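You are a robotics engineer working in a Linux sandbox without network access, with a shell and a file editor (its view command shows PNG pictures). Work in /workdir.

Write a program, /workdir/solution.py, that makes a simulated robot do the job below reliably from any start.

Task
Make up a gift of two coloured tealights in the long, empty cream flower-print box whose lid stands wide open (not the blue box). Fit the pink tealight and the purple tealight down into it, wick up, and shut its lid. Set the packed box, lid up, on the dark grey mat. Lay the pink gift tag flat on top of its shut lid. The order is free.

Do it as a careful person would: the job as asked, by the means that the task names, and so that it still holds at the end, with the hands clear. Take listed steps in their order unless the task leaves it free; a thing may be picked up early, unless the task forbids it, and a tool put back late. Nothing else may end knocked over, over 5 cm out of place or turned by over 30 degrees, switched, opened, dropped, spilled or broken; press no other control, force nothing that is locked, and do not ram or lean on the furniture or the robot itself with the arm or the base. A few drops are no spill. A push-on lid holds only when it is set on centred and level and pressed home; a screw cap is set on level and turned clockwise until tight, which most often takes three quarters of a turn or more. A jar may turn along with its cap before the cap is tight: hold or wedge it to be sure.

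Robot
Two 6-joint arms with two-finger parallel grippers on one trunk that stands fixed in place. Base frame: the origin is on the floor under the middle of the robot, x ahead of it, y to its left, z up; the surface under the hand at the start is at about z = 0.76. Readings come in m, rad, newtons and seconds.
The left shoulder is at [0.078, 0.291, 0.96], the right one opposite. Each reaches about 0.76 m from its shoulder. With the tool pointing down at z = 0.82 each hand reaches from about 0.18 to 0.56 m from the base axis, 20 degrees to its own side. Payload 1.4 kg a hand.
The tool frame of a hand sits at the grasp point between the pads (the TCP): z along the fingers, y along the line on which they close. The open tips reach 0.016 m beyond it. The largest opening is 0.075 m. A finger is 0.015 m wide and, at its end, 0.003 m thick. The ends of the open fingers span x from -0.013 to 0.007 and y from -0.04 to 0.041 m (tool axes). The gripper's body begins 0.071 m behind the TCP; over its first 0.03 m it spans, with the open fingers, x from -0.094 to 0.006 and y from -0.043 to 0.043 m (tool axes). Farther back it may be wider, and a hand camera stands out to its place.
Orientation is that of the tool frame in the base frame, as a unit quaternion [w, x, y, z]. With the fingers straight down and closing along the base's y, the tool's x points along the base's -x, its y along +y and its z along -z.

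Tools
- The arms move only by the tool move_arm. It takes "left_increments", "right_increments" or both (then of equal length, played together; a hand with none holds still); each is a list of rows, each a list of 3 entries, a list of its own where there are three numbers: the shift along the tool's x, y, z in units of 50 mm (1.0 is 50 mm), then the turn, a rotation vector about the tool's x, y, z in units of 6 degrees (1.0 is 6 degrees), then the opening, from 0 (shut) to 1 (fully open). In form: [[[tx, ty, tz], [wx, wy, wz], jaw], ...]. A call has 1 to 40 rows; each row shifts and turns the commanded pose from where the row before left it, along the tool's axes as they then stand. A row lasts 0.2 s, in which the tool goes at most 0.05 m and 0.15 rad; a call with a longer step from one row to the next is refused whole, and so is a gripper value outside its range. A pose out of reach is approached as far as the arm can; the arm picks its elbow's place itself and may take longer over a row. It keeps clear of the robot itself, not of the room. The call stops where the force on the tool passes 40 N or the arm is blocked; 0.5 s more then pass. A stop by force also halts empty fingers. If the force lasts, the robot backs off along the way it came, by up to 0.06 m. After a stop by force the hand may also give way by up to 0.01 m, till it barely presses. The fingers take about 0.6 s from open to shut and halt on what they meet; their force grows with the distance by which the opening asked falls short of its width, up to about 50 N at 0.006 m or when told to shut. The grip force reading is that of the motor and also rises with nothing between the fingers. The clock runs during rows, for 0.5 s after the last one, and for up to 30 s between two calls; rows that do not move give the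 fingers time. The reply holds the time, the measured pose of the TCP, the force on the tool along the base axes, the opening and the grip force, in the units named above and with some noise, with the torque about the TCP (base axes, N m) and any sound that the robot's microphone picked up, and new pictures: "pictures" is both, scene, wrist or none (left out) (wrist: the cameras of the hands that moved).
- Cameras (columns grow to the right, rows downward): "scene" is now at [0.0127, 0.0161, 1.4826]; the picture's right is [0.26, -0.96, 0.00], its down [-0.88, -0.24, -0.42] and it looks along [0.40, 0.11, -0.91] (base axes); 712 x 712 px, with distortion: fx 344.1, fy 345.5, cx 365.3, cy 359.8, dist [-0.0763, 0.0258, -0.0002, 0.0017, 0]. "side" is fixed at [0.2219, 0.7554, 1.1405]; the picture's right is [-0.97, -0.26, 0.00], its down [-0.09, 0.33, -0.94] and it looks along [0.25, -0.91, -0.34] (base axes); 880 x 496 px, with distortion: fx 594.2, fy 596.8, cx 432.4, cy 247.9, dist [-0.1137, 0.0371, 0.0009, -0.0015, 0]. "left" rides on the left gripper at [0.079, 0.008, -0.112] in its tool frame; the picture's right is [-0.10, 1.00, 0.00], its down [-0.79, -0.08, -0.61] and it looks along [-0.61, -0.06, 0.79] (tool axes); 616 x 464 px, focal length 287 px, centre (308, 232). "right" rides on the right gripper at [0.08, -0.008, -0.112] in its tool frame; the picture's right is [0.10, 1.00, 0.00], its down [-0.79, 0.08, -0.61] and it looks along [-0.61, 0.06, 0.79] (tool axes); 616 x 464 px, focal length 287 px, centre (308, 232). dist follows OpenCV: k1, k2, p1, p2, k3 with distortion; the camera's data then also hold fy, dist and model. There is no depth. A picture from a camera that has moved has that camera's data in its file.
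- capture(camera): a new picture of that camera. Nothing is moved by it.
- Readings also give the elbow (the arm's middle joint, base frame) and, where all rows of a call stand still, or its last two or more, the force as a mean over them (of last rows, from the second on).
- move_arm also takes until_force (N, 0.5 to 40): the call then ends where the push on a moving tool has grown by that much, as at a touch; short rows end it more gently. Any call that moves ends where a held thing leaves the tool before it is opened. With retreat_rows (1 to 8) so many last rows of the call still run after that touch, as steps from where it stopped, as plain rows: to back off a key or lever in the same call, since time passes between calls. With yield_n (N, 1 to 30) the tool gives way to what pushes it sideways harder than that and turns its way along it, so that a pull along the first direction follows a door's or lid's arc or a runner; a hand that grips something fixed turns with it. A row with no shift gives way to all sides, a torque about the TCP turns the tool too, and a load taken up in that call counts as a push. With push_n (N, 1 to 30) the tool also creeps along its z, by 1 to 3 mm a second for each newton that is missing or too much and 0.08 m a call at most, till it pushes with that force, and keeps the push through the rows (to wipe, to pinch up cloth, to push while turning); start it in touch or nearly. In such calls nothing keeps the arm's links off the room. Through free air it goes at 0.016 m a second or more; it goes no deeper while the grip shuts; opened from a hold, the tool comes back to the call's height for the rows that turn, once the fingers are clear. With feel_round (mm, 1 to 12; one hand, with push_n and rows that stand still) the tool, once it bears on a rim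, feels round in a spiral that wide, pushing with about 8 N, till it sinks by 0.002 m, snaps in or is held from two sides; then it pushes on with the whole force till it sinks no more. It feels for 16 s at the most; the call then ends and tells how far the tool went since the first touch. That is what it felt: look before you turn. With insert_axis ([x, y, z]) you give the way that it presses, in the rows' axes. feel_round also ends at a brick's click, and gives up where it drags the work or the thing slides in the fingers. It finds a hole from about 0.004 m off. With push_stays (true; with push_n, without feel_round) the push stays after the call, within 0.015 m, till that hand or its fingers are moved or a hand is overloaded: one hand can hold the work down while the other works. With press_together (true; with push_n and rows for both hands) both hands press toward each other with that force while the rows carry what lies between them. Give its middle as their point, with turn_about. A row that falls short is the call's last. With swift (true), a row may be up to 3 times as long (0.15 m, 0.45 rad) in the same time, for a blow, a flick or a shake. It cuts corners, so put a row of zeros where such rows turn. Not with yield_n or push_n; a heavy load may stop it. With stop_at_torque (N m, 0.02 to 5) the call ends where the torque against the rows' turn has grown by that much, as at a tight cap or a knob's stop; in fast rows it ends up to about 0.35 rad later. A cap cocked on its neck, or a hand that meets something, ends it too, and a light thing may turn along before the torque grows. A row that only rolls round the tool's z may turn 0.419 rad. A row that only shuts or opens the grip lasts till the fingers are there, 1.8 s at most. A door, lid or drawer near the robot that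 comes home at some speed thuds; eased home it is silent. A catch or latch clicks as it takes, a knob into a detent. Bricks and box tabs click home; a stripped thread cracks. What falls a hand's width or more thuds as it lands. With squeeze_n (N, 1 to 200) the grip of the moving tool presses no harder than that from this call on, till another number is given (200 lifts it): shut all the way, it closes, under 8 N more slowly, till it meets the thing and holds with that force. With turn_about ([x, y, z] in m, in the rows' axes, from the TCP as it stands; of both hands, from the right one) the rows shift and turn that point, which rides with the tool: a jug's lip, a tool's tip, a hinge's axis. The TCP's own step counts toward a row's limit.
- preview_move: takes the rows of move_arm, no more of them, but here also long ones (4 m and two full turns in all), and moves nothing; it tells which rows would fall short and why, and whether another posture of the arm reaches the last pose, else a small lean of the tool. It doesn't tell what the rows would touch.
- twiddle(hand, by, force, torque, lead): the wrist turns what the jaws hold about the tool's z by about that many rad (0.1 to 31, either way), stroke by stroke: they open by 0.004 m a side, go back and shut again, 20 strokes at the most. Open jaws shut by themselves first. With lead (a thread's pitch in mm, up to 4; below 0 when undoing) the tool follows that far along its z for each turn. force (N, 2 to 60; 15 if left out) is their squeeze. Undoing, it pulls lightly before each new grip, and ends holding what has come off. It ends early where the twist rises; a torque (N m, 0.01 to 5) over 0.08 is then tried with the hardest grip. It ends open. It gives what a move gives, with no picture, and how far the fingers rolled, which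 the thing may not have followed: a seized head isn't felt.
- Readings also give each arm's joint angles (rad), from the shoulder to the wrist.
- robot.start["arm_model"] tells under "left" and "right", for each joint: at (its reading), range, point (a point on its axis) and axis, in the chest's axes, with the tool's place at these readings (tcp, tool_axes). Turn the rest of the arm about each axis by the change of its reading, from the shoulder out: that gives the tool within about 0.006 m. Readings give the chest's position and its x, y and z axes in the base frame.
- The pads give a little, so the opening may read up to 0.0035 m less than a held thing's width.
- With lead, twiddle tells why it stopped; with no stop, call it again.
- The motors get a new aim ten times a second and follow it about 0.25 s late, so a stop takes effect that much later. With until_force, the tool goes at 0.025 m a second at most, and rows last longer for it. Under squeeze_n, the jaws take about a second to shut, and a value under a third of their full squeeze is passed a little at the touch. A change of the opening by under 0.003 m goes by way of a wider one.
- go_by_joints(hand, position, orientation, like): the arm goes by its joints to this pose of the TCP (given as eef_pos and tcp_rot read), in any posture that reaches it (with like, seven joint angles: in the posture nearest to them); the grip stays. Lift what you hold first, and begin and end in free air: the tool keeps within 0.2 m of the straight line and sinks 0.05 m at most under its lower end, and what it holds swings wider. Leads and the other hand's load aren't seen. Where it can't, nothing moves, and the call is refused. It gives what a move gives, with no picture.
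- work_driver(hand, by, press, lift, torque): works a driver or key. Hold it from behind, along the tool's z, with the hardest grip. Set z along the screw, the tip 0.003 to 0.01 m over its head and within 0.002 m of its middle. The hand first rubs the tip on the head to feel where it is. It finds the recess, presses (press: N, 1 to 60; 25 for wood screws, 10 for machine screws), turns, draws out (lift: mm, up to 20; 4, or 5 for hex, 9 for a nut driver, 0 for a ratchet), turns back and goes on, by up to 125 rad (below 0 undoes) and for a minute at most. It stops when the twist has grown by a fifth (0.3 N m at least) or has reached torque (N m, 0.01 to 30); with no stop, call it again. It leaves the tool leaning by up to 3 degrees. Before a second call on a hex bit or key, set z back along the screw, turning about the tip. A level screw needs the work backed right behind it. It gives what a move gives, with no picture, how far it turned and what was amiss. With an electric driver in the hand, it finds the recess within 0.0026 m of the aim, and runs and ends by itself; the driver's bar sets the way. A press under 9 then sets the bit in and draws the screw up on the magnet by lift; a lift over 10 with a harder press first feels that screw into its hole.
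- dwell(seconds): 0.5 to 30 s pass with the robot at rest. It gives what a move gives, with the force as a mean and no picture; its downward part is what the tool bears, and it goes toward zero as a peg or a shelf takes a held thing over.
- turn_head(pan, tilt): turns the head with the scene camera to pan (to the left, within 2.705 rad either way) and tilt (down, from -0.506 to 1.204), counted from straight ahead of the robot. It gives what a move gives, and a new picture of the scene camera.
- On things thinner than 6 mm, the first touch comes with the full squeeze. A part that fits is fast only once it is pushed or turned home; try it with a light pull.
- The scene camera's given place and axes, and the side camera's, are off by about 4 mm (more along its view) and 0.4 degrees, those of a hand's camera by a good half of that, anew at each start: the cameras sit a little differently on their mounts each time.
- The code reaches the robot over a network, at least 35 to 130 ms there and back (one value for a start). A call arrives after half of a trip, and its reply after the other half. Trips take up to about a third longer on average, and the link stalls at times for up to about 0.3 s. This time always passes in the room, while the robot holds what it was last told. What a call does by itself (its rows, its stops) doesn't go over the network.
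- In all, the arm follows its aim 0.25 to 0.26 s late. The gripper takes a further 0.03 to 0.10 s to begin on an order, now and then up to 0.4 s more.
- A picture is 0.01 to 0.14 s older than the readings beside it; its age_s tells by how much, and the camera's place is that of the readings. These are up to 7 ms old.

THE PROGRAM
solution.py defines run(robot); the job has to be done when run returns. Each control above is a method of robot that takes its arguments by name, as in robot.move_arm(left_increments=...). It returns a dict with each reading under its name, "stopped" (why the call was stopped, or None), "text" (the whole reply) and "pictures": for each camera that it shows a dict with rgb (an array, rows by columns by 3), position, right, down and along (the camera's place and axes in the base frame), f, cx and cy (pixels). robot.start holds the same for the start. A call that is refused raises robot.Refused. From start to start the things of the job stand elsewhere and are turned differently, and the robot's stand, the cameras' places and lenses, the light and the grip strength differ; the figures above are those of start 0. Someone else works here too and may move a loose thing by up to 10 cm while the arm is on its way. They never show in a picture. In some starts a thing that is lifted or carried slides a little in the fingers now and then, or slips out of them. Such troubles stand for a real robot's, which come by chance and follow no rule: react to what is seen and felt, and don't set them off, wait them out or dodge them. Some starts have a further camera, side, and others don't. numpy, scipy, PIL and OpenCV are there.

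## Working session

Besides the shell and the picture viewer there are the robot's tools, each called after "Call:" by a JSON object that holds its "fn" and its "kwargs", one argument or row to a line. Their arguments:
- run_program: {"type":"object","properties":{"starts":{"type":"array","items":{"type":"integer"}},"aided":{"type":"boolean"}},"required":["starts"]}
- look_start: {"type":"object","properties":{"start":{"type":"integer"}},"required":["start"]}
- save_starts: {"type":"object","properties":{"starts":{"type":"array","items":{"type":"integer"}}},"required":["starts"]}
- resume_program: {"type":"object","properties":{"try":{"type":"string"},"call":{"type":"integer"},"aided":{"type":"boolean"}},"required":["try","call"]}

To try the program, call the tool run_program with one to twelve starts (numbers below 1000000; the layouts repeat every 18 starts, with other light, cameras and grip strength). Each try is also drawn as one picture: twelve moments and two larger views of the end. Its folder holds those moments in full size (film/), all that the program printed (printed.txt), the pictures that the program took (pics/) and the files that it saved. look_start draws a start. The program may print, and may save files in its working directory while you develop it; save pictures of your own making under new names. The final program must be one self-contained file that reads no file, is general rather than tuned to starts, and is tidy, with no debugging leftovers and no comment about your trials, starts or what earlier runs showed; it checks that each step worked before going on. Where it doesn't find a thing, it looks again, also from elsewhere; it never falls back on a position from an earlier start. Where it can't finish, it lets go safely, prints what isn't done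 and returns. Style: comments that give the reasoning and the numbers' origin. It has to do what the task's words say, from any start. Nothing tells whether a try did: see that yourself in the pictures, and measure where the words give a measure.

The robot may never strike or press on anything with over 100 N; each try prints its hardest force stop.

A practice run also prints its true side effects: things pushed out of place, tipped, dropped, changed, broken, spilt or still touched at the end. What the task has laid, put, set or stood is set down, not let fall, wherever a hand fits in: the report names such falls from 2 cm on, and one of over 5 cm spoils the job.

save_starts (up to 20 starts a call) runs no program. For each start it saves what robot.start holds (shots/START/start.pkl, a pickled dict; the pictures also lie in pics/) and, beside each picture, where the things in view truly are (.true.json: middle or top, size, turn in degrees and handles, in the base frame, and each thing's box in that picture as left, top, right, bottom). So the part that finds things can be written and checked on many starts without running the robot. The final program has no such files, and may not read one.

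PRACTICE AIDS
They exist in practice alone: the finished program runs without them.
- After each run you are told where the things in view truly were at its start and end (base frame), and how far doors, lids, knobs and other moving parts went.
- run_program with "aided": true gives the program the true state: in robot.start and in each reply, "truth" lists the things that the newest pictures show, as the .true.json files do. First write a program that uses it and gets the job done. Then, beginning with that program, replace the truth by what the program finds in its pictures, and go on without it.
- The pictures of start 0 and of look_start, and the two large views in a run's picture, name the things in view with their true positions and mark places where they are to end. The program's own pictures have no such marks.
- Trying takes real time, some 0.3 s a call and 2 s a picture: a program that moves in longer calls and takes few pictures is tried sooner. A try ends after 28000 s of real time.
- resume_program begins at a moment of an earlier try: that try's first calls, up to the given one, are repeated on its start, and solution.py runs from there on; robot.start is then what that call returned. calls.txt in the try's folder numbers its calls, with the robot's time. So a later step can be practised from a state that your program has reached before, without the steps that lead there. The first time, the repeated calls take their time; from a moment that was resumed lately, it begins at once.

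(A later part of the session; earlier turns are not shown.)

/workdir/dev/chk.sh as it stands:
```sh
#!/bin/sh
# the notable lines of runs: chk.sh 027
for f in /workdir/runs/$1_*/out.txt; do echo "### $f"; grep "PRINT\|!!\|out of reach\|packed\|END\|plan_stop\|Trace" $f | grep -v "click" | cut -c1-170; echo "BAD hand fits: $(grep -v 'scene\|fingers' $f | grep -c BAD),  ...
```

Call:
{"fn": "run_program", "kwargs": {
  "starts": [36,37,38,39,40,41,42,43,44,45,46,47],
  "aided": true
}}

```text
start 36: the program ran to its end; ended at 406 s after 130 calls; force stops 0; side effects: none; picture: runs/032_start36/film.png
truly, at the start (base frame, m): tealight middle [0.5, -0.063, 0.772], turned -110.0 degrees; flowered gift box top [0.485, 0.055, 0.766], turned 99.0 degrees; tealight middle [0.516, 0.274, 0.767], turned -159.0 degrees; flowered gift box lid middle [0.455, 0.05, 0.805], turned to 120.2 degrees (shut 0.0, open 135.0); flowered gift box middle [0.485, 0.055, 0.774], turned 99.0 degrees; piercing mat top [0.312, 0.18, 0.769], turned 148.0 degrees; chipboard tag middle [0.333, -0.18, 0.761], turned 6.0 degrees; piercing mat middle [0.312, 0.18, 0.764], turned 152.0 degrees; ribbon middle [0.55, 0.137, 0.771], its own corners [[0.52, 0.152, 0.776], [0.52, 0.152, 0.767], [0.531, 0.107, 0.767], [0.53, 0.107, 0.776]], 13% lying open; peach ribbon spool middle [0.552, 0.137, 0.771], turned -90.0 degrees; chipboard tag middle [0.465, 0.4, 0.761], turned -82.0 degrees; peach paper sheet middle [0.495, -0.4, 0.76], its own corners [[0.417, -0.298, 0.761], [0.425, -0.508, 0.76], [0.573, -0.502, 0.76], [0.565, -0.293, 0.76]], 100% lying open; paper piercer middle [0.582, 0.034, 0.77], turned -64.0 degrees; grid pad middle [0.57, 0.002, 0.762], turned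 -90.0 degrees; chipboard tag middle [0.54, 0.41, 0.761], turned -96.0 degrees; bead pot lid middle [0.66, 0.257, 0.784], turned -90.0 degrees
truly, at the end (base frame, m): tealight middle [0.5, -0.063, 0.772], turned -110.0 degrees; flowered gift box top [0.315, 0.179, 0.77], turned -30.0 degrees; tealight middle [0.516, 0.274, 0.767], turned -159.0 degrees; flowered gift box lid middle [0.33, 0.205, 0.808], turned to 121.1 degrees (shut 0.0, open 135.0); flowered gift box middle [0.315, 0.179, 0.778], turned -30.0 degrees; piercing mat top [0.312, 0.18, 0.769], turned 148.0 degrees; chipboard tag middle [0.333, -0.18, 0.761], turned 6.0 degrees; powdered tag middle [0.455, -0.625, 0.761], turned -85.0 degrees; chipboard tag middle [0.465, 0.4, 0.761], turned -82.0 degrees; score board middle [0.5, 0.604, 0.767], turned -90.0 degrees; peach paper sheet middle [0.495, -0.4, 0.76], its own corners [[0.417, -0.298, 0.761], [0.425, -0.508, 0.76], [0.573, -0.502, 0.76], [0.565, -0.293, 0.76]], 100% lying open; heat tile middle [0.5, -0.76, 0.763], turned -90.0 degrees
truly, parts that move: flowered gift box lid turns from 0 (shut) to 135 (open) degrees: 120.2 at the start, 120.2 to 121.1 on the way, 121.1 at the end; punch lever turns from 0 (shut) to 20 (open) degrees: -0 at the start, -0 to -0 on the way, -0 at the end
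Looking afresh: the pink is not where it was
Looking afresh: the pink is not where it was
Looking afresh: the pink is not where it was
Looking afresh: the pink is not where it was
Looking afresh: the pink is not where it was
Looking afresh: the pink is not where it was
Not done: packing the pink tealight; packing the purple tealight; shutting the lid; laying the tag on the lid

start 37: the program ran to its end; ended at 388 s after 163 calls; force stops 0; side effects: none; picture: runs/032_start37/film.png
truly, at the start (base frame, m): tealight middle [0.505, -0.08, 0.772], turned -81.0 degrees; flowered gift box top [0.508, 0.047, 0.766], turned 79.0 degrees; tealight middle [0.565, 0.287, 0.767], turned 112.0 degrees; flowered gift box lid middle [0.478, 0.053, 0.805], turned to 120.9 degrees (shut 0.0, open 135.0); flowered gift box middle [0.508, 0.047, 0.774], turned 79.0 degrees; piercing mat top [0.303, 0.227, 0.769], turned 165.0 degrees; chipboard tag middle [0.313, -0.185, 0.761], turned -28.0 degrees; piercing mat middle [0.303, 0.227, 0.764], turned 169.0 degrees; peach paper sheet middle [0.545, -0.4, 0.76], its own corners [[0.467, -0.298, 0.761], [0.475, -0.508, 0.76], [0.623, -0.502, 0.76], [0.615, -0.293, 0.76]], 100% lying open; ribbon middle [0.6, 0.137, 0.771], its own corners [[0.57, 0.152, 0.776], [0.57, 0.152, 0.767], [0.581, 0.107, 0.767], [0.58, 0.107, 0.776]], 13% lying open; chipboard tag middle [0.515, 0.4, 0.761], turned -82.0 degrees; peach ribbon spool middle [0.602, 0.137, 0.771], turned -90.0 degrees; powdered tag middle [0.505, -0.625, 0.761], turned -85.0 degrees; chipboard tag middle [0.59, 0.41, 0.761], turned -96.0 degrees; paper piercer middle [0.632, 0.034, 0.77], turned -64.0 degrees; grid pad middle [0.62, 0.002,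 0.762], turned -90.0 degrees
truly, at the end (base frame, m): tealight middle [0.334, 0.217, 0.777], turned -36.0 degrees; flowered gift box top [0.305, 0.225, 0.77], turned -14.0 degrees; tealight middle [0.267, 0.234, 0.777], turned -171.0 degrees; flowered gift box lid middle [0.304, 0.222, 0.788], turned to -0.0 degrees (shut 0.0, open 135.0); flowered gift box middle [0.305, 0.225, 0.778], turned -14.0 degrees; piercing mat top [0.303, 0.227, 0.769], turned 165.0 degrees; chipboard tag middle [0.306, 0.225, 0.79], turned -14.0 degrees; powdered tag middle [0.505, -0.625, 0.761], turned -85.0 degrees; piercing mat middle [0.303, 0.227, 0.764], turned 169.0 degrees
truly, parts that move: flowered gift box lid turns from 0 (shut) to 135 (open) degrees: 120.9 at the start, -0 to 124 on the way, -0 at the end
Looking afresh: the left arm stopped: stopped in row 23 (left hand): the held thing left the tool; the commanded pose is now the measured one
Looking afresh: the left arm stopped: stopped in row 12 (left hand): the held thing left the tool; the commanded pose is now the measured one
The gift is made up.

start 38: the program ran to its end; ended at 336 s after 122 calls; force stops 0; side effects: none; picture: runs/032_start38/film.png
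truly, at the start (base frame, m): tealight middle [0.531, -0.074, 0.772], turned 103.0 degrees; flowered gift box top [0.535, 0.055, 0.766], turned 99.0 degrees; tealight middle [0.477, 0.305, 0.767], turned 62.0 degrees; flowered gift box lid middle [0.505, 0.05, 0.805], turned to 120.2 degrees (shut 0.0, open 135.0); flowered gift box middle [0.535, 0.055, 0.774], turned 99.0 degrees; piercing mat top [0.269, 0.147, 0.769], turned 17.0 degrees; chipboard tag middle [0.258, -0.053, 0.761], turned -119.0 degrees; piercing mat middle [0.269, 0.147, 0.764], turned 21.0 degrees; chipboard tag middle [0.515, 0.4, 0.761], turned -82.0 degrees; ribbon middle [0.6, 0.137, 0.771], its own corners [[0.57, 0.152, 0.776], [0.57, 0.152, 0.767], [0.581, 0.107, 0.767], [0.58, 0.107, 0.776]], 13% lying open; peach ribbon spool middle [0.602, 0.137, 0.771], turned -90.0 degrees; peach paper sheet middle [0.545, -0.4, 0.76], its own corners [[0.467, -0.298, 0.761], [0.475, -0.508, 0.76], [0.623, -0.502, 0.76], [0.615, -0.293, 0.76]], 100% lying open; powdered tag middle [0.505, -0.625, 0.761], turned -85.0 degrees; chipboard tag middle [0.59, 0.41, 0.761], turned -96.0 degrees; paper piercer middle [0.632, 0.034, 0.77], turned -64.0 degrees; grid pad middle [0.62, 0.002, 0.762], turned -90.0 degrees
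truly, at the end (base frame, m): tealight middle [0.294, 0.127, 0.777], turned 110.0 degrees; flowered gift box top [0.272, 0.154, 0.77], turned -53.0 degrees; tealight middle [0.256, 0.176, 0.777], turned 99.0 degrees; flowered gift box lid middle [0.27, 0.153, 0.788], turned to -0.0 degrees (shut 0.0, open 135.0); flowered gift box middle [0.272, 0.154, 0.778], turned -53.0 degrees; piercing mat top [0.269, 0.147, 0.769], turned 17.0 degrees; chipboard tag middle [0.273, 0.154, 0.79], turned -52.0 degrees; powdered tag middle [0.505, -0.625, 0.761], turned -85.0 degrees
truly, parts that move: flowered gift box lid turns from 0 (shut) to 135 (open) degrees: 120.2 at the start, -0 to 135 on the way, -0 at the end; green gift box lid turns from 0 (shut) to 135 (open) degrees: -0 at the start, -0 to -0 on the way, -0 at the end
Looking afresh: the pink is not where it was
The gift is made up.

start 39: the program ran to its end; ended at 328 s after 118 calls; force stops 0; side effects: none; picture: runs/032_start39/film.png
truly, at the start (base frame, m): tealight middle [0.491, -0.064, 0.772], turned -26.0 degrees; flowered gift box top [0.485, 0.055, 0.766], turned 99.0 degrees; tealight middle [0.519, 0.277, 0.767], turned -45.0 degrees; flowered gift box lid middle [0.455, 0.05, 0.805], turned to 120.2 degrees (shut 0.0, open 135.0); flowered gift box middle [0.485, 0.055, 0.774], turned 99.0 degrees; piercing mat top [0.235, 0.105, 0.769], turned 104.0 degrees; chipboard tag middle [0.298, -0.228, 0.761], turned 66.0 degrees; piercing mat middle [0.235, 0.105, 0.764], turned 108.0 degrees; bone folder middle [0.529, -0.107, 0.768], turned -148.0 degrees; ribbon middle [0.55, 0.137, 0.771], its own corners [[0.52, 0.152, 0.776], [0.52, 0.152, 0.767], [0.531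, 0.107, 0.767], [0.53, 0.107, 0.776]], 13% lying open; peach ribbon spool middle [0.552, 0.137, 0.771], turned -90.0 degrees; chipboard tag middle [0.465, 0.4, 0.761], turned -82.0 degrees; ball stylus middle [0.559, -0.132, 0.77], turned -164.0 degrees; grid pad middle [0.57, 0.002, 0.762], turned -90.0 degrees; chipboard tag middle [0.54, 0.41, 0.761], turned -96.0 degrees; paper piercer middle [0.582, 0.034, 0.77], turned -64.0 degrees
truly, at the end (base frame, m): tealight middle [0.28, 0.08, 0.777], turned 1.0 degrees; flowered gift box top [0.25, 0.1, 0.77], turned -33.0 degrees; tealight middle [0.224, 0.117, 0.777], turned 13.0 degrees; flowered gift box lid middle [0.249, 0.098, 0.788], turned to -0.0 degrees (shut 0.0, open 135.0); flowered gift box middle [0.25, 0.1, 0.778], turned -33.0 degrees; piercing mat top [0.235, 0.105, 0.769], turned 104.0 degrees; chipboard tag middle [0.245, 0.103, 0.79], turned -32.0 degrees; powdered tag middle [0.455, -0.625, 0.761], turned -85.0 degrees; chipboard tag middle [0.465, 0.4, 0.761], turned -82.0 degrees; score board middle [0.5, 0.604, 0.767], turned -90.0 degrees; peach paper sheet middle [0.495, -0.4, 0.76], its own corners [[0.417, -0.298, 0.761], [0.425, -0.508, 0.76], [0.573, -0.502, 0.76], [0.565, -0.293, 0.76]], 100% lying open
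truly, parts that move: flowered gift box lid turns from 0 (shut) to 135 (open) degrees: 120.2 at the start, -0 to 135 on the way, -0 at the end; green gift box lid turns from 0 (shut) to 135 (open) degrees: -0 at the start, -0 to -0 on the way, -0 at the end
The gift is made up.

start 40: the program ran to its end; ended at 326 s after 126 calls; force stops 0; side effects: none; picture: runs/032_start40/film.png
truly, at the start (base frame, m): tealight middle [0.469, -0.071, 0.772], turned -54.0 degrees; flowered gift box top [0.485, 0.055, 0.766], turned 99.0 degrees; tealight middle [0.549, 0.249, 0.767], turned -168.0 degrees; flowered gift box lid middle [0.455, 0.05, 0.805], turned to 120.2 degrees (shut 0.0, open 135.0); flowered gift box middle [0.485, 0.055, 0.774], turned 99.0 degrees; piercing mat top [0.31, 0.044, 0.769], turned 77.0 degrees; chipboard tag middle [0.246, -0.11, 0.761], turned 150.0 degrees; piercing mat middle [0.31, 0.044, 0.764], turned 80.0 degrees; ribbon middle [0.55, 0.137, 0.771], its own corners [[0.52, 0.152, 0.776], [0.52, 0.152, 0.767], [0.531, 0.107, 0.767], [0.53, 0.107, 0.776]], 13% lying open; peach ribbon spool middle [0.552, 0.137, 0.771], turned -90.0 degrees; peach paper sheet middle [0.495, -0.4, 0.76], its own corners [[0.417, -0.298, 0.761], [0.425, -0.508, 0.76], [0.573, -0.502, 0.76], [0.565, -0.292, 0.76]], 100% lying open; chipboard tag middle [0.465, 0.4, 0.761], turned -82.0 degrees; powdered tag middle [0.455, -0.625, 0.761], turned -85.0 degrees; chipboard tag middle [0.54, 0.41, 0.761], turned -96.0 degrees; paper piercer middle [0.582, 0.034, 0.77], turned -64.0 degrees; grid pad middle [0.57, 0.002, 0.762], turned -90.0 degrees
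truly, at the end (base frame, m): tealight middle [0.287, 0.065, 0.777], turned -55.0 degrees; flowered gift box top [0.31, 0.041, 0.77], turned -45.0 degrees; tealight middle [0.333, 0.018, 0.777], turned -121.0 degrees; flowered gift box lid middle [0.309, 0.039, 0.788], turned to -0.0 degrees (shut 0.0, open 135.0); flowered gift box middle [0.31, 0.041, 0.778], turned -45.0 degrees; piercing mat top [0.31, 0.044, 0.769], turned 76.0 degrees; chipboard tag middle [0.312, 0.042, 0.79], turned 135.0 degrees; powdered tag middle [0.455, -0.625, 0.761], turned -85.0 degrees; score board middle [0.5, 0.604, 0.767], turned -90.0 degrees; chipboard tag middle [0.465, 0.4, 0.761], turned -82.0 degrees; peach paper sheet middle [0.495, -0.4, 0.76], its own corners [[0.417, -0.298, 0.761], [0.425, -0.508, 0.76], [0.573, -0.502, 0.76], [0.565, -0.292, 0.76]], 100% lying open
truly, parts that move: flowered gift box lid turns from 0 (shut) to 135 (open) degrees: 120.2 at the start, -0 to 132.9 on the way, -0 at the end; punch lever turns from 0 (shut) to 20 (open) degrees: -0 at the start, -0 to -0 on the way, -0 at the end
Looking afresh: the purple is not where it was
The gift is made up.

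start 41: the program ran to its end; ended at 354 s after 128 calls; force stops 0; side effects: none; picture: runs/032_start41/film.png
truly, at the start (base frame, m): tealight middle [0.505, -0.063, 0.772], turned -91.0 degrees; flowered gift box top [0.535, 0.055, 0.766], turned 99.0 degrees; tealight middle [0.564, 0.304, 0.767], turned 171.0 degrees; flowered gift box lid middle [0.505, 0.05, 0.805], turned to 120.2 degrees (shut 0.0, open 135.0); flowered gift box middle [0.535, 0.055, 0.774], turned 99.0 degrees; piercing mat top [0.288, 0.065, 0.769], turned 13.0 degrees; chipboard tag middle [0.259, -0.065, 0.761], turned 104.0 degrees; piercing mat middle [0.288, 0.065, 0.764], turned 17.0 degrees; peach paper sheet middle [0.545, -0.4, 0.76], its own corners [[0.467, -0.298, 0.761], [0.475, -0.508, 0.76], [0.623, -0.502, 0.76], [0.615, -0.293, 0.76]], 100% lying open; chipboard tag middle [0.515, 0.4, 0.761], turned -82.0 degrees; powdered tag middle [0.505, -0.625, 0.761], turned -85.0 degrees; ribbon middle [0.6, 0.137, 0.771], its own corners [[0.57, 0.152, 0.776], [0.57, 0.152, 0.767], [0.581, 0.107, 0.767], [0.58, 0.107, 0.776]], 13% lying open; peach ribbon spool middle [0.602, 0.137, 0.771], turned -90.0 degrees; chipboard tag middle [0.59, 0.41, 0.761], turned -96.0 degrees; paper piercer middle [0.632, 0.034, 0.77], turned -64.0 degrees; grid pad middle [0.62, 0.002, 0.762], turned -90.0 degrees
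truly, at the end (base frame, m): tealight middle [0.262, 0.089, 0.777], turned -70.0 degrees; flowered gift box top [0.286, 0.064, 0.77], turned -45.0 degrees; tealight middle [0.307, 0.043, 0.777], turned -145.0 degrees; flowered gift box lid middle [0.284, 0.063, 0.788], turned to -0.0 degrees (shut 0.0, open 135.0); flowered gift box middle [0.286, 0.064, 0.778], turned -45.0 degrees; piercing mat top [0.288, 0.065, 0.769], turned 13.0 degrees; chipboard tag middle [0.287, 0.065, 0.79], turned -45.0 degrees; powdered tag middle [0.505, -0.625, 0.761], turned -85.0 degrees
truly, parts that move: flowered gift box lid turns from 0 (shut) to 135 (open) degrees: 120.2 at the start, -0 to 129.9 on the way, -0 at the end
Looking afresh: the tag is not where it was
The gift is made up.

start 42: the program ran to its end; ended at 344 s after 128 calls; force stops 0; side effects: none; picture: runs/032_start42/film.png
truly, at the start (base frame, m): tealight middle [0.536, -0.114, 0.772], turned 169.0 degrees; flowered gift box top [0.535, 0.005, 0.766], turned 99.0 degrees; tealight middle [0.485, 0.218, 0.767], turned 173.0 degrees; flowered gift box lid middle [0.505, 0.0, 0.805], turned to 120.2 degrees (shut 0.0, open 135.0); flowered gift box middle [0.535, 0.005, 0.774], turned 99.0 degrees; piercing mat top [0.29, 0.095, 0.769], turned -166.0 degrees; chipboard tag middle [0.308, -0.238, 0.761], turned 10.0 degrees; piercing mat middle [0.29, 0.095, 0.764], turned -162.0 degrees; peach paper sheet middle [0.545, -0.45, 0.76], its own corners [[0.467, -0.348, 0.761], [0.475, -0.558, 0.76], [0.623, -0.552, 0.76], [0.615, -0.343, 0.76]], 100% lying open; ribbon middle [0.6, 0.087, 0.771], its own corners [[0.57, 0.102, 0.776], [0.57, 0.102, 0.767], [0.581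, 0.057, 0.767], [0.58, 0.057, 0.776]], 13% lying open; peach ribbon spool middle [0.602, 0.087, 0.771], turned -90.0 degrees; chipboard tag middle [0.515, 0.35, 0.761], turned -82.0 degrees; powdered tag middle [0.505, -0.675, 0.761], turned -85.0 degrees; chipboard tag middle [0.59, 0.36, 0.761], turned -96.0 degrees
truly, at the end (base frame, m): tealight middle [0.265, 0.122, 0.777], turned -179.0 degrees; flowered gift box top [0.288, 0.096, 0.77], turned -46.0 degrees; tealight middle [0.312, 0.073, 0.777], turned -126.0 degrees; flowered gift box lid middle [0.287, 0.094, 0.788], turned to -0.0 degrees (shut 0.0, open 135.0); flowered gift box middle [0.288, 0.096, 0.778], turned -46.0 degrees; piercing mat top [0.29, 0.095, 0.769], turned -166.0 degrees; chipboard tag middle [0.287, 0.097, 0.79], turned -46.0 degrees; powdered tag middle [0.505, -0.675, 0.761], turned -85.0 degrees; score board middle [0.55, 0.554, 0.767], turned -90.0 degrees
truly, parts that move: flowered gift box lid turns from 0 (shut) to 135 (open) degrees: 120.2 at the start, -0 to 135 on the way, -0 at the end; green gift box lid turns from 0 (shut) to 135 (open) degrees: -0 at the start, -0 to -0 on the way, -0 at the end
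Looking afresh: the right arm stopped: stopped in row 12 (right hand): the held thing left the tool; the commanded pose is now the measured one
The gift is made up.

start 43: the program ran to its end; ended at 310 s after 115 calls; force stops 0; side effects: none; picture: runs/032_start43/film.png
truly, at the start (base frame, m): tealight middle [0.505, -0.065, 0.772], turned 175.0 degrees; flowered gift box top [0.485, 0.055, 0.766], turned 99.0 degrees; tealight middle [0.5, 0.253, 0.767], turned 160.0 degrees; flowered gift box lid middle [0.455, 0.05, 0.805], turned to 120.2 degrees (shut 0.0, open 135.0); flowered gift box middle [0.485, 0.055, 0.774], turned 99.0 degrees; piercing mat top [0.299, 0.052, 0.769], turned -159.0 degrees; chipboard tag middle [0.249, -0.162, 0.761], turned 99.0 degrees; piercing mat middle [0.299, 0.052, 0.764], turned -155.0 degrees; bone folder middle [0.529, -0.107, 0.768], turned -148.0 degrees; ball stylus middle [0.559, -0.132, 0.77], turned -164.0 degrees; grid pad middle [0.57, 0.002, 0.762], turned -90.0 degrees; ribbon middle [0.55, 0.137, 0.771], its own corners [[0.52, 0.152, 0.776], [0.52, 0.152, 0.767], [0.531, 0.107, 0.767], [0.53, 0.107, 0.776]], 13% lying open; peach ribbon spool middle [0.552, 0.137, 0.771], turned -90.0 degrees; paper piercer middle [0.582, 0.034, 0.77], turned -64.0 degrees; tape runner middle [0.635, -0.178, 0.773], turned 6.0 degrees; peach paper sheet middle [0.495, -0.4, 0.76], its own corners [[0.417, -0.298, 0.761], [0.425, -0.508, 0.76], [0.573, -0.502, 0.76], [0.565, -0.293, 0.76]], 100% lying open
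truly, at the end (base frame, m): tealight middle [0.293, 0.09, 0.777], turned -168.0 degrees; flowered gift box top [0.315, 0.066, 0.77], turned -45.0 degrees; tealight middle [0.34, 0.042, 0.777], turned -141.0 degrees; flowered gift box lid middle [0.313, 0.065, 0.788], turned to -0.0 degrees (shut 0.0, open 135.0); flowered gift box middle [0.315, 0.066, 0.778], turned -45.0 degrees; piercing mat top [0.299, 0.052, 0.769], turned -159.0 degrees; chipboard tag middle [0.316, 0.065, 0.79], turned 135.0 degrees; powdered tag middle [0.455, -0.625, 0.761], turned -85.0 degrees; score board middle [0.5, 0.604, 0.767], turned -90.0 degrees; chipboard tag middle [0.465, 0.4, 0.761], turned -82.0 degrees; peach paper sheet middle [0.495, -0.4, 0.76], its own corners [[0.417, -0.298, 0.761], [0.425, -0.508, 0.76], [0.573, -0.502, 0.76], [0.565, -0.293, 0.76]], 100% lying open
truly, parts that move: flowered gift box lid turns from 0 (shut) to 135 (open) degrees: 120.2 at the start, -0 to 130.9 on the way, -0 at the end
The gift is made up.

start 44: the program ran to its end; ended at 355 s after 136 calls; force stops 0; side effects: none; picture: runs/032_start44/film.png
truly, at the start (base frame, m): tealight middle [0.449, 0.194, 0.772], turned -36.0 degrees; flowered gift box top [0.375, 0.311, 0.766], turned 144.0 degrees; tealight middle [0.249, 0.53, 0.767], turned 150.0 degrees; flowered gift box lid middle [0.357, 0.287, 0.805], turned to 120.2 degrees (shut 0.0, open 135.0); flowered gift box middle [0.375, 0.311, 0.774], turned 144.0 degrees; piercing mat top [0.201, 0.124, 0.769], turned 57.0 degrees; chipboard tag middle [0.302, -0.046, 0.761], turned -17.0 degrees; piercing mat middle [0.201, 0.124, 0.764], turned 61.0 degrees; ribbon middle [0.363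, 0.415, 0.771], its own corners [[0.331, 0.404, 0.776], [0.331, 0.404, 0.767], [0.37, 0.38, 0.767], [0.37, 0.38, 0.776]], 13% lying open; peach ribbon spool middle [0.364, 0.417, 0.771], turned -45.0 degrees; paper piercer middle [0.458, 0.365, 0.77], turned -19.0 degrees; grid pad middle [0.472, 0.334, 0.762], turned -45.0 degrees; bead pot lid middle [0.355, 0.578, 0.784], turned -45.0 degrees; bead pot middle [0.357, 0.58, 0.773], turned -45.0 degrees; bone folder middle [0.52, 0.228, 0.768], turned -103.0 degrees; finished gift middle [0.558, 0.357, 0.782], turned -87.0 degrees
truly, at the end (base frame, m): tealight middle [0.225, 0.096, 0.777], turned -172.0 degrees; flowered gift box top [0.218, 0.127, 0.77], turned 105.0 degrees; tealight middle [0.207, 0.163, 0.777], turned -76.0 degrees; flowered gift box lid middle [0.22, 0.128, 0.788], turned to -0.0 degrees (shut 0.0, open 135.0); flowered gift box middle [0.218, 0.127, 0.778], turned 105.0 degrees; piercing mat top [0.201, 0.124, 0.769], turned 57.0 degrees; chipboard tag middle [0.221, 0.112, 0.79], turned -74.0 degrees; chipboard tag middle [0.117, 0.541, 0.761], turned -37.0 degrees; chipboard tag middle [0.163, 0.601, 0.761], turned -51.0 degrees; bead pot lid middle [0.355, 0.578, 0.784], turned -45.0 degrees; bead pot middle [0.357, 0.58, 0.773], turned -45.0 degrees; chipboard tag middle [0.148, 0.757, 0.761], turned -49.0 degrees; score board middle [-0.003, 0.71, 0.767], turned -45.0 degrees; peach ribbon spool middle [0.364, 0.417, 0.771], turned -45.0 degrees; ribbon middle [0.363, 0.415, 0.771], its own corners [[0.331, 0.404, 0.776], [0.331, 0.404, 0.767], [0.37, 0.38, 0.767], [0.37, 0.38, 0.776]], 13% lying open; punch lever middle [0.388, 0.791, 0.834], turned to -0.0 degrees (shut 0.0,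 open 20.0)
truly, parts that move: flowered gift box lid turns from 0 (shut) to 135 (open) degrees: 120.2 at the start, -0 to 125.5 on the way, -0 at the end; punch lever turns from 0 (shut) to 20 (open) degrees: -0 at the start, -0 to -0 on the way, -0 at the end
The gift is made up.

start 45: the program ran to its end; ended at 295 s after 112 calls; force stops 0; side effects: none; picture: runs/032_start45/film.png
truly, at the start (base frame, m): tealight middle [0.551, -0.133, 0.772], turned -30.0 degrees; flowered gift box top [0.558, -0.012, 0.766], turned 90.0 degrees; tealight middle [0.496, 0.157, 0.767], turned 58.0 degrees; flowered gift box lid middle [0.528, -0.012, 0.805], turned to 120.9 degrees (shut 0.0, open 135.0); flowered gift box middle [0.558, -0.012, 0.774], turned 90.0 degrees; piercing mat top [0.383, -0.039, 0.769], turned -90.0 degrees; chipboard tag middle [0.422, -0.205, 0.761], turned 17.0 degrees; piercing mat middle [0.383, -0.039, 0.764], turned -86.0 degrees; bone folder middle [0.629, -0.157, 0.768], turned -148.0 degrees; ball stylus middle [0.659, -0.182, 0.77], turned -164.0 degrees; peach paper sheet middle [0.595, -0.45, 0.76], its own corners [[0.517, -0.348, 0.761], [0.525, -0.558, 0.76], [0.673, -0.552, 0.76], [0.665, -0.343, 0.76]], 100% lying open; grid pad middle [0.67, -0.048, 0.762], turned -90.0 degrees; tape runner middle [0.735, -0.228, 0.773], turned 6.0 degrees; paper piercer middle [0.682, -0.016, 0.77], turned -64.0 degrees
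truly, at the end (base frame, m): tealight middle [0.411, -0.02, 0.777], turned -119.0 degrees; flowered gift box top [0.382, -0.036, 0.77], turned -150.0 degrees; tealight middle [0.351, -0.055, 0.777], turned 26.0 degrees; flowered gift box lid middle [0.381, -0.034, 0.788], turned to -0.0 degrees (shut 0.0, open 135.0); flowered gift box middle [0.382, -0.036, 0.778], turned -150.0 degrees; piercing mat top [0.383, -0.039, 0.769], turned -90.0 degrees; chipboard tag middle [0.379, -0.037, 0.79], turned 31.0 degrees
truly, parts that move: flowered gift box lid turns from 0 (shut) to 135 (open) degrees: 120.9 at the start, -0 to 124.8 on the way, -0 at the end
The gift is made up.

start 46: the program ran to its end; ended at 310 s after 117 calls; force stops 0; side effects: none; picture: runs/032_start46/film.png
truly, at the start (base frame, m): tealight middle [0.505, -0.08, 0.772], turned -81.0 degrees; flowered gift box top [0.535, 0.055, 0.766], turned 99.0 degrees; tealight middle [0.628, 0.331, 0.767], turned 129.0 degrees; flowered gift box lid middle [0.505, 0.05, 0.805], turned to 120.2 degrees (shut 0.0, open 135.0); flowered gift box middle [0.535, 0.055, 0.774], turned 99.0 degrees; piercing mat top [0.312, 0.04, 0.769], turned 88.0 degrees; chipboard tag middle [0.413, -0.183, 0.761], turned -10.0 degrees; piercing mat middle [0.312, 0.04, 0.764], turned 92.0 degrees; peach paper sheet middle [0.545, -0.4, 0.76], its own corners [[0.467, -0.298, 0.761], [0.475, -0.508, 0.76], [0.623, -0.502, 0.76], [0.615, -0.292, 0.76]], 100% lying open; ribbon middle [0.6, 0.137, 0.771], its own corners [[0.57, 0.152, 0.776], [0.57, 0.152, 0.767], [0.581, 0.107, 0.767], [0.58, 0.107, 0.776]], 13% lying open; peach ribbon spool middle [0.602, 0.137, 0.771], turned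 -90.0 degrees; powdered tag middle [0.505, -0.625, 0.761], turned -85.0 degrees; chipboard tag middle [0.515, 0.4, 0.761], turned -82.0 degrees; grid pad middle [0.62, 0.002, 0.762], turned -90.0 degrees; paper piercer middle [0.632, 0.034, 0.77], turned -64.0 degrees; chipboard tag middle [0.59, 0.41, 0.761], turned -96.0 degrees
truly, at the end (base frame, m): tealight middle [0.293, 0.061, 0.777], turned -82.0 degrees; flowered gift box top [0.315, 0.037, 0.77], turned -46.0 degrees; tealight middle [0.338, 0.012, 0.777], turned 173.0 degrees; flowered gift box lid middle [0.313, 0.035, 0.788], turned to -0.0 degrees (shut 0.0, open 135.0); flowered gift box middle [0.315, 0.037, 0.778], turned -46.0 degrees; piercing mat top [0.312, 0.04, 0.769], turned 88.0 degrees; chipboard tag middle [0.316, 0.037, 0.79], turned -46.0 degrees; powdered tag middle [0.505, -0.625, 0.761], turned -85.0 degrees; chipboard tag middle [0.515, 0.4, 0.761], turned -82.0 degrees
truly, parts that move: flowered gift box lid turns from 0 (shut) to 135 (open) degrees: 120.2 at the start, -0 to 125.9 on the way, -0 at the end; punch lever turns from 0 (shut) to 20 (open) degrees: -0 at the start, -0 to -0 on the way, -0 at the end
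The gift is made up.

start 47: the program ran to its end; ended at 331 s after 119 calls; force stops 0; side effects: none; picture: runs/032_start47/film.png
truly, at the start (base frame, m): tealight middle [0.515, -0.069, 0.772], turned 41.0 degrees; flowered gift box top [0.485, 0.055, 0.766], turned 99.0 degrees; tealight middle [0.415, 0.28, 0.767], turned 1.0 degrees; flowered gift box lid middle [0.455, 0.05, 0.805], turned to 120.2 degrees (shut 0.0, open 135.0); flowered gift box middle [0.485, 0.055, 0.774], turned 99.0 degrees; piercing mat top [0.279, 0.166, 0.769], turned -136.0 degrees; chipboard tag middle [0.281, 0.011, 0.761], turned -32.0 degrees; piercing mat middle [0.279, 0.166, 0.764], turned -132.0 degrees; peach paper sheet middle [0.495, -0.4, 0.76], its own corners [[0.417, -0.298, 0.761], [0.425, -0.508, 0.76], [0.573, -0.502, 0.76], [0.565, -0.292, 0.76]], 100% lying open; powdered tag middle [0.455, -0.625, 0.761], turned -85.0 degrees; ribbon middle [0.55, 0.137, 0.771], its own corners [[0.52, 0.152, 0.776], [0.52, 0.152, 0.767], [0.531, 0.107, 0.767], [0.53, 0.107, 0.776]], 13% lying open; peach ribbon spool middle [0.552, 0.137, 0.771], turned -90.0 degrees; chipboard tag middle [0.465, 0.4, 0.761], turned -82.0 degrees; rubber stamp middle [0.63, -0.44, 0.773], turned -80.0 degrees; paper piercer middle [0.582, 0.034, 0.77], turned -64.0 degrees; grid pad middle [0.57, 0.002, 0.762], turned -90.0 degrees
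truly, at the end (base frame, m): tealight middle [0.253, 0.184, 0.777], turned 72.0 degrees; flowered gift box top [0.28, 0.167, 0.77], turned -30.0 degrees; tealight middle [0.31, 0.15, 0.777], turned 56.0 degrees; flowered gift box lid middle [0.279, 0.165, 0.788], turned to -0.0 degrees (shut 0.0, open 135.0); flowered gift box middle [0.28, 0.167, 0.778], turned -30.0 degrees; piercing mat top [0.279, 0.166, 0.769], turned -136.0 degrees; chipboard tag middle [0.283, 0.167, 0.79], turned -30.0 degrees; powdered tag middle [0.455, -0.625, 0.761], turned -85.0 degrees; chipboard tag middle [0.465, 0.4, 0.761], turned -82.0 degrees; score board middle [0.5, 0.604, 0.767], turned -90.0 degrees; peach paper sheet middle [0.495, -0.4, 0.76], its own corners [[0.417, -0.298, 0.761], [0.425, -0.508, 0.76], [0.573, -0.502, 0.76], [0.565, -0.292, 0.76]], 100% lying open
truly, parts that move: flowered gift box lid turns from 0 (shut) to 135 (open) degrees: 120.2 at the start, -0 to 135 on the way, -0 at the end; green gift box lid turns from 0 (shut) to 135 (open) degrees: -0 at the start, -0 to -0 on the way, -0 at the end
Looking afresh: the purple is not where it was
The gift is made up.
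```

```bash
cd /workdir; cut -c1-190 runs/032_start36/out.txt | sed -n 1,135p | grep -v "line \|search"
```

```text
== survey [] call 0 t=0
      fit 3 scene mat 1.00/112 s0 d [ 1.8  0.6 -0. ] at [305.3 176.2 760. ] tilt 0.0 yaw 151.6 
      fit 3 scene box 0.99/172 s0 d [-0.9  0.7 -0.6] at [479.1  53.2 761.9] tilt 0.6 yaw -81.1 lid 120 truth-est [5.9 1.8 3.1] tilt 0
      fit 4 scene tag 1.00/44 s0 d [ 0.4 -0.9 -0.1] at [ 327.9 -180.9  762.4] tilt 0.5 yaw 6.1 truth-est [ 5.1  0.9 -2.4] tilt 0
      fit 4 scene purple 1.00/32 s0 d [-0.  -0.1  0.1] at [507.5 267.4 762.6] tilt 0.7 truth-est [ 8.5  6.6 -2.6] tilt 0
      fit 13 left pink 0.87/23 s20 d [-21.6  43.4   0.5] at [ 330.9 -136.6  763. ] tilt 2.6 truth-est [169.1  73.6   2. ] tilt 0
== calibrate ['left'] call 13 t=32
      fit 15 left mat 1.00/112 s4 d [ 1.5 -1.5 -0. ] at [308.1 175.4 760. ] tilt 0.0 yaw 151.7 truth-est [3.9 4.6 0. ] tilt 0
      fit 15 left box 0.89/96 s1 d [-0.5 -0.   2.1] at [480.   51.9 764.1] tilt 0.9 yaw -80.5 lid 118 truth-est [5.  3.1 0.9] tilt 0
      fit 15 left tag 1.00/28 s1 d [ 0.7  2.2 -1.4] at [ 330.5 -179.7  761.1] tilt 1.0 yaw 6.1 truth-est [ 2.5 -0.3 -1.1] tilt 0
      fit 15 left pink 0.59/32 s12 d [-9.9  7.5  0.5] at [ 321.8 -138.4  764.1] tilt 4.3 truth-est [178.2  75.4   0.9] tilt 0 BAD
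      fit 18 left mat 1.00/112 s5 d [0.3 1.3 0. ] at [310.6 179.  759.9] tilt 0.1 yaw 151.8 truth-est [1.4 1.  0.1] tilt 0
      fit 18 left box 0.90/81 s1 d [ 1.  -0.7 -0.2] at [483.6  54.2 763.8] tilt 0.6 yaw -80.6 lid 121 truth-est [1.4 0.8 1.2] tilt 0
      fit 21 left mat 1.00/99 s1 d [-1.1  0.4 -0. ] at [309.8 179.5 759.9] tilt 0.1 yaw 151.8 truth-est [2.2 0.5 0.1] tilt 0
      fit 21 left fingers 0.69/72 s0
      fit 21 left fingers 1.00/72 s2
      fit 21 left fingers 1.00/72 s0
      fit 21 left fingers 1.00/72 s2
== calibrate ['right'] call 21 t=63
      fit 26 right mat 0.91/100 s3 d [-1.1  0.5  0. ] at [308.7 180.2 759.9] tilt 0.2 yaw 151.7 truth-est [ 3.3 -0.2  0.1] tilt 0
      fit 29 right mat 1.00/93 s3 d [-0.2 -0.5  0. ] at [308.5 179.7 759.9] tilt 0.2 yaw 151.7 truth-est [3.5 0.3 0.1] tilt 0
      fit 29 right purple 1.00/32 s1 d [2.  0.5 0.1] at [511.7 270.8 762.7] tilt 0.5 truth-est [ 4.3  3.2 -2.7] tilt 0
      fit 31 right mat 1.00/112 s1 d [-0.3  0.1  0. ] at [310.  179.1 759.9] tilt 0.2 yaw 151.7 truth-est [2.  0.9 0.1] tilt 0
      fit 31 right box 0.92/65 s2 d [ 0.2 -0.1  0. ] at [482.9  53.9 763.8] tilt 0.7 yaw -80.8 lid 122 truth-est [2.1 1.1 1.2] tilt 0
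      fit 31 right fingers 0.99/72 s3
      fit 31 right fingers 1.00/72 s2
      fit 31 right fingers 1.00/72 s3
      fit 31 right fingers 1.00/72 s2
== survey [] call 31 t=110
      fit 33 scene mat 1.00/112 s0 d [ 0.1  0.  -0. ] at [310.2 179.2 759.9] tilt 0.2 yaw 151.6 
      fit 33 scene box 0.98/172 s1 d [ 0.7 -0.4 -0.3] at [483.7  53.2 763.4] tilt 0.9 yaw -80.9 lid 122 truth-est [1.3 1.8 1.6] tilt 0
      fit 33 scene tag 1.00/34 s0 d [ 0.1  0.3 -0. ] at [ 330.4 -180.2  760.6] tilt 0.7 yaw 6.2 truth-est [ 2.6  0.2 -0.6] tilt 0
      fit 33 scene pink 0.16/32 s2 d [ 1.5 -5.6 -1.6] at [ 341.7 -160.9  762.6] tilt 3.7 truth-est [158.3  97.9   2.4] tilt 0 BAD
      fit 33 scene pink 0.44/32 s2 d [  7.  -13.2   0.3] at [ 347.1 -168.4  762.8] tilt 0.4 truth-est [152.9 105.4   2.2] tilt 0 BAD
      fit 33 scene purple 1.00/32 s1 d [ 0.1  0.  -0.3] at [512.6 270.4 762.3] tilt 0.2 truth-est [ 3.4  3.6 -2.3] tilt 0
      fit 33 scene pink 0.19/32 s2 d [ 1.8 -5.9 -1.7] at [ 341.7 -161.2  762.6] tilt 3.7 truth-est [158.3  98.2   2.4] tilt 0 BAD
      fit 33 scene pink 0.41/32 s1 d [  7.7 -12.9   0.3] at [ 347.6 -168.2  762.8] tilt 0.3 truth-est [152.4 105.2   2.2] tilt 0 BAD
      fit 34 scene pink 0.19/32 s2 d [ 2.3 -6.2 -1.5] at [ 342.2 -161.5  762.7] tilt 3.8 truth-est [157.8  98.5   2.3] tilt 0 BAD
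      fit 34 scene pink 0.44/32 s2 d [  6.9 -12.3   0.3] at [ 346.7 -167.6  762.8] tilt 0.5 truth-est [153.3 104.6   2.2] tilt 0 BAD
      fit 34 scene pink 0.19/32 s2 d [ 2.3 -6.2 -1.5] at [ 342.2 -161.5  762.7] tilt 3.8 truth-est [157.8  98.5   2.3] tilt 0 BAD
      fit 34 scene pink 0.44/32 s2 d [  6.9 -12.3   0.3] at [ 346.7 -167.6  762.8] tilt 0.5 truth-est [153.3 104.6   2.2] tilt 0 BAD
      fit 35 scene pink 0.12/32 s1 d [ 0.1 -3.5 -1.3] at [ 340.  -158.8  762.9] tilt 3.6 truth-est [160.   95.8   2.1] tilt 0 BAD
      fit 35 scene pink 0.41/32 s1 d [  7.8 -13.3   0.2] at [ 347.7 -168.6  762.7] tilt 0.3 truth-est [152.3 105.6   2.3] tilt 0 BAD
      fit 35 scene pink 0.12/32 s1 d [ 0.1 -3.5 -1.3] at [ 340.  -158.8  762.9] tilt 3.6 truth-est [160.   95.8   2.1] tilt 0 BAD
      fit 35 scene pink 0.41/32 s1 d [  7.8 -13.3   0.2] at [ 347.7 -168.6  762.7] tilt 0.3 truth-est [152.3 105.6   2.3] tilt 0 BAD
      fit 36 scene pink 0.44/32 s8 d [  6.9 -11.9  -2.5] at [ 346.8 -167.2  761.7] tilt 4.3 truth-est [153.2 104.2   3.3] tilt 0 BAD
      fit 36 scene pink 0.44/32 s1 d [  6.6 -12.8   0.3] at [ 346.5 -168.1  762.8] tilt 0.4 truth-est [153.5 105.1   2.2] tilt 0 BAD
      fit 36 scene pink 0.44/32 s8 d [  6.9 -11.9  -2.5] at [ 346.8 -167.2  761.7] tilt 4.3 truth-est [153.2 104.2   3.3] tilt 0 BAD
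      fit 36 scene pink 0.44/32 s1 d [  6.6 -12.8   0.3] at [ 346.5 -168.1  762.8] tilt 0.4 truth-est [153.5 105.1   2.2] tilt 0 BAD
      fit 37 scene pink 0.12/32 s1 d [ 1.4 -4.7 -1.2] at [ 341.3 -160.   763.1] tilt 3.7 truth-est [158.7  97.    1.9] tilt 0 BAD
      fit 37 scene pink 0.28/32 s1 d [  7.6 -11.6   0.2] at [ 347.5 -166.9  762.7] tilt 0.1 truth-est [152.5 103.9   2.3] tilt 0 BAD
      fit 37 scene pink 0.12/32 s1 d [ 1.4 -4.7 -1.2] at [ 341.3 -160.   763.1] tilt 3.7 truth-est [158.7  97.    1.9] tilt 0 BAD
      fit 37 scene pink 0.28/32 s1 d [  7.6 -11.6   0.2] at [ 347.5 -166.9  762.7] tilt 0.1 truth-est [152.5 103.9   2.3] tilt 0 BAD
      fit 41 left pink 0.78/27 s20 d [ 3.1  0.3 -1.1] at [ 342.9 -155.   763.2] tilt 5.8 truth-est [157.1  92.    1.8] tilt 0
      fit 41 left pink 0.75/28 s18 d [ 6.1 11.   1.6] at [ 346.  -144.3  764.1] tilt 3.4 truth-est [154.   81.3   0.9] tilt 0
== set_box [] call 41 t=134
== take left box lean 15 at [-80.5  -1.7  22.5] call 41
      fit 43 left purple 1.00/32 s1 d [ 0.7  0.2 -0.9] at [513.  270.3 761.5] tilt 0.4 truth-est [ 3.   3.7 -1.5] tilt 0
      fit 43 left box 0.92/173 s1 d [ 0.3 -0.  -0.1] at [483.8  53.  763.5] tilt 0.8 yaw -81.0 lid 121 truth-est [1.2 2.  1.5] tilt 0
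      fit 45 left purple 1.00/32 s1 d [ 0.3  0.  -0.3] at [512.8 270.2 762.2] tilt 0.8 truth-est [ 3.2  3.8 -2.2] tilt 0
      fit 45 left box 0.92/122 s3 d [0.2 0.  0.1] at [484.1  52.9 763.7] tilt 0.6 yaw -81.0 lid 121 truth-est [0.9 2.1 1.3] tilt 0
   49 grip (0,) -> 0.0003 moved [ 0.1  0.  -1.8] f [-3.8, 0.6, 0.3]
      fit 51 left box 0.94/80 s1 d [1.6 0.2 0.4] at [486.9  54.4 797.6] tilt 0.9 yaw -80.9 lid 121 truth-est [ 0.1  1.6 -0.6] tilt 1
      fit 51 left purple 1.00/32 s2 d [-0.1 -0.   0.1] at [513.5 270.6 761.6] tilt 0.9 truth-est [ 2.5  3.4 -1.6] tilt 0
== put left box call 51
```

```bash
cd /workdir && for r in 032_start37 032_start42; do echo "## $r"; grep -n "== take\|== put\|!!\|PRINT\|grip" runs/$r/out.txt | cut -c1-130; done; dev/chk.sh 032 | grep -v "PRINT\|packed\|END"
```

```text
## 032_start37
49:== take left box lean 20 at [-80.5  -2.3  22. ] call 20
58:   28 grip (0,) -> 0.0004 moved [ 0.8 -0.4 -0.7] f [0.4, -0.7, 1.2]
62:== put left box call 30
74:   38 grip (0.018,) -> 0.0184 moved [-0.5 -0.1 -0.8] f [0.8, 0.3, 1.7]
84:== take right pink lean 25 at [-4.9  0.  21.5] call 42
92:   49 grip (0,) -> 0.0352 moved [-0.7 -0.6 -2.7] f [-2.5, -0.7, 0.5]
96:== put right pink call 51
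111:   59 grip (0.0465,) -> 0.0462 moved [ 0.8 -0.1 -0.2] f [0.1, 1.8, 1.2]
128:== take left purple lean 20 at [-4.  0. 22.] call 64
136:   72 grip (0,) -> 0.0351 moved [-0.1  0.7 -2.3] f [0.1, 0.5, 0.4]
139:== put left purple call 74
151:   82 grip (0.0465,) -> 0.0461 moved [-0.4  0.3 -0.5] f [0.2, -0.2, 0.7]
173:   !! 92 click None
185:== take right tag lean 0 at [-0.  0. 16.] call 96
192:   103 grip (0,) -> 0.0494 moved [0.1 0.  0. ] f [-1.0, 0.0, 5.1]
195:== put right tag call 105
208:   113 grip (0.062,) -> 0.0625 moved [-0.3  1.7  0.3] f [0.6, 1.5, 1.9]
216:== take left tag lean 0 at [-0.  0. 16.] call 116
227:   123 grip (0,) -> 0.0493 moved [-1.4  0.9  0.1] f [-1.8, 1.3, 3.9]
232:== put left tag call 125
233:   !! 126 None stopped in row 23 (left hand): the held thing left the tool; the commanded pose is now the measured one
235:PRINT Looking afresh: the left arm stopped: stopped in row 23 (left hand): the held thing left the tool; the commanded pose is
236:   127 grip (0,) -> 0.0071 moved [0.2 0.4 0.1] f [-2.7, 1.4, -1.8]
237:   128 grip (0.0191,) -> 0.0189 moved [ 0.  -0.3 -0.2] f [-1.9, 1.1, 0.1]
247:== take left tag lean 0 at [-0.  0. 16.] call 130
258:   137 grip (0,) -> 0.0492 moved [-0.5  0.9 -0.3] f [0.4, -0.2, 4.5]
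263:== put left tag call 139
264:   !! 140 None stopped in row 12 (left hand): the held thing left the tool; the commanded pose is now the measured one
266:PRINT Looking afresh: the left arm stopped: stopped in row 12 (left hand): the held thing left the tool; the commanded pose is
267:   141 grip (0,) -> 0.007 moved [ 0.5 -0.7  0.4] f [-2.0, 1.4, 1.5]
268:   142 grip (0.019,) -> 0.0192 moved [ 0.3  0.5 -0. ] f [-1.4, 0.4, -0.4]
283:== take left tag lean 0 at [-18.   0.  16.] call 144
294:   151 grip (0,) -> 0.0494 moved [ 0.5  0.7 -0.9] f [1.2, -1.4, 2.8]
299:== put left tag call 153
311:   159 grip (0.062,) -> 0.0626 moved [-0.1  0.4 -1.9] f [-0.6, 1.2, 2.7]
321:PRINT The gift is made up.
## 032_start42
51:== take left box lean 20 at [-80.5  -2.3  22. ] call 21
59:   29 grip (0,) -> 0.0002 moved [-0.7 -0.4 -1.6] f [0.4, -1.4, 1.6]
63:== put left box call 31
75:   39 grip (0.018,) -> 0.0183 moved [-0.5 -0.3  0.4] f [-0.7, 0.1, -0.3]
89:== take right pink lean 15 at [-3.1  0.  22.5] call 43
98:   51 grip (0,) -> 0.035 moved [ 0.5  1.1 -1.6] f [-0.6, -0.4, 0.7]
101:== put right pink call 53
112:   59 grip (0.0465,) -> 0.047 moved [-0.5  1.4  1. ] f [-0.5, -0.5, 1.8]
132:== take left purple lean 15 at [-3.1  0.  22.5] call 64
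140:   72 grip (0,) -> 0.0349 moved [-1.3  0.6 -2.3] f [-0.5, -0.1, 0.8]
143:== put left purple call 74
154:   81 grip (0.0465,) -> 0.0467 moved [-0.2 -0.1 -0.1] f [-0.4, -1.0, 1.9]
184:   !! 90 click None
195:== take right tag lean 0 at [-0.  0. 16.] call 94
201:   100 grip (0,) -> 0.0494 moved [-0.1  2.6 -0.6] f [-0.4, -0.4, 6.3]
204:== put right tag call 102
205:   !! 103 None stopped in row 12 (right hand): the held thing left the tool; the commanded pose is now the measured one
207:PRINT Looking afresh: the right arm stopped: stopped in row 12 (right hand): the held thing left the tool; the commanded pose 
208:   104 grip (0,) -> 0.0146 moved [-0.2 -0.2 -0. ] f [1.3, 0.4, -1.1]
209:   105 grip (0.0266,) -> 0.0263 moved [-0.1  0.   0. ] f [-0.4, 0.7, -0.5]
219:== take right tag lean 0 at [-0.  0. 16.] call 107
227:   115 grip (0,) -> 0.0496 moved [-0.4  0.  -0.1] f [-1.2, -1.2, 6.7]
230:== put right tag call 117
242:   124 grip (0.062,) -> 0.0624 moved [-0.6 -0.9 -2.5] f [-1.0, 0.0, 1.7]
254:PRINT The gift is made up.
### /workdir/runs/032_start36/out.txt
BAD hand fits: 21, max force 13.0843
### /workdir/runs/032_start37/out.txt
== plan_stop ['tag'] call 96 t=247
   !! 126 None stopped in row 23 (left hand): the held thing left the tool; the commanded pose is now the measured one
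   !! 140 None stopped in row 12 (left hand): the held thing left the tool; the commanded pose is now the measured one
BAD hand fits: 6, max force 14.2962
### /workdir/runs/032_start38/out.txt
BAD hand fits: 6, max force 12.5825
### /workdir/runs/032_start39/out.txt
BAD hand fits: 20, max force 10.4637
### /workdir/runs/032_start40/out.txt
BAD hand fits: 5, max force 8.90562
### /workdir/runs/032_start41/out.txt
BAD hand fits: 3, max force 11.6469
### /workdir/runs/032_start42/out.txt
   !! 103 None stopped in row 12 (right hand): the held thing left the tool; the commanded pose is now the measured one
BAD hand fits: 2, max force 11.2858
### /workdir/runs/032_start43/out.txt
BAD hand fits: 9, max force 12.9252
### /workdir/runs/032_start44/out.txt
BAD hand fits: 8, max force 9.92673
### /workdir/runs/032_start45/out.txt
BAD hand fits: 2, max force 8.4729
### /workdir/runs/032_start46/out.txt
BAD hand fits: 4, max force 10.8342
### /workdir/runs/032_start47/out.txt
BAD hand fits: 8, max force 9.71288
```

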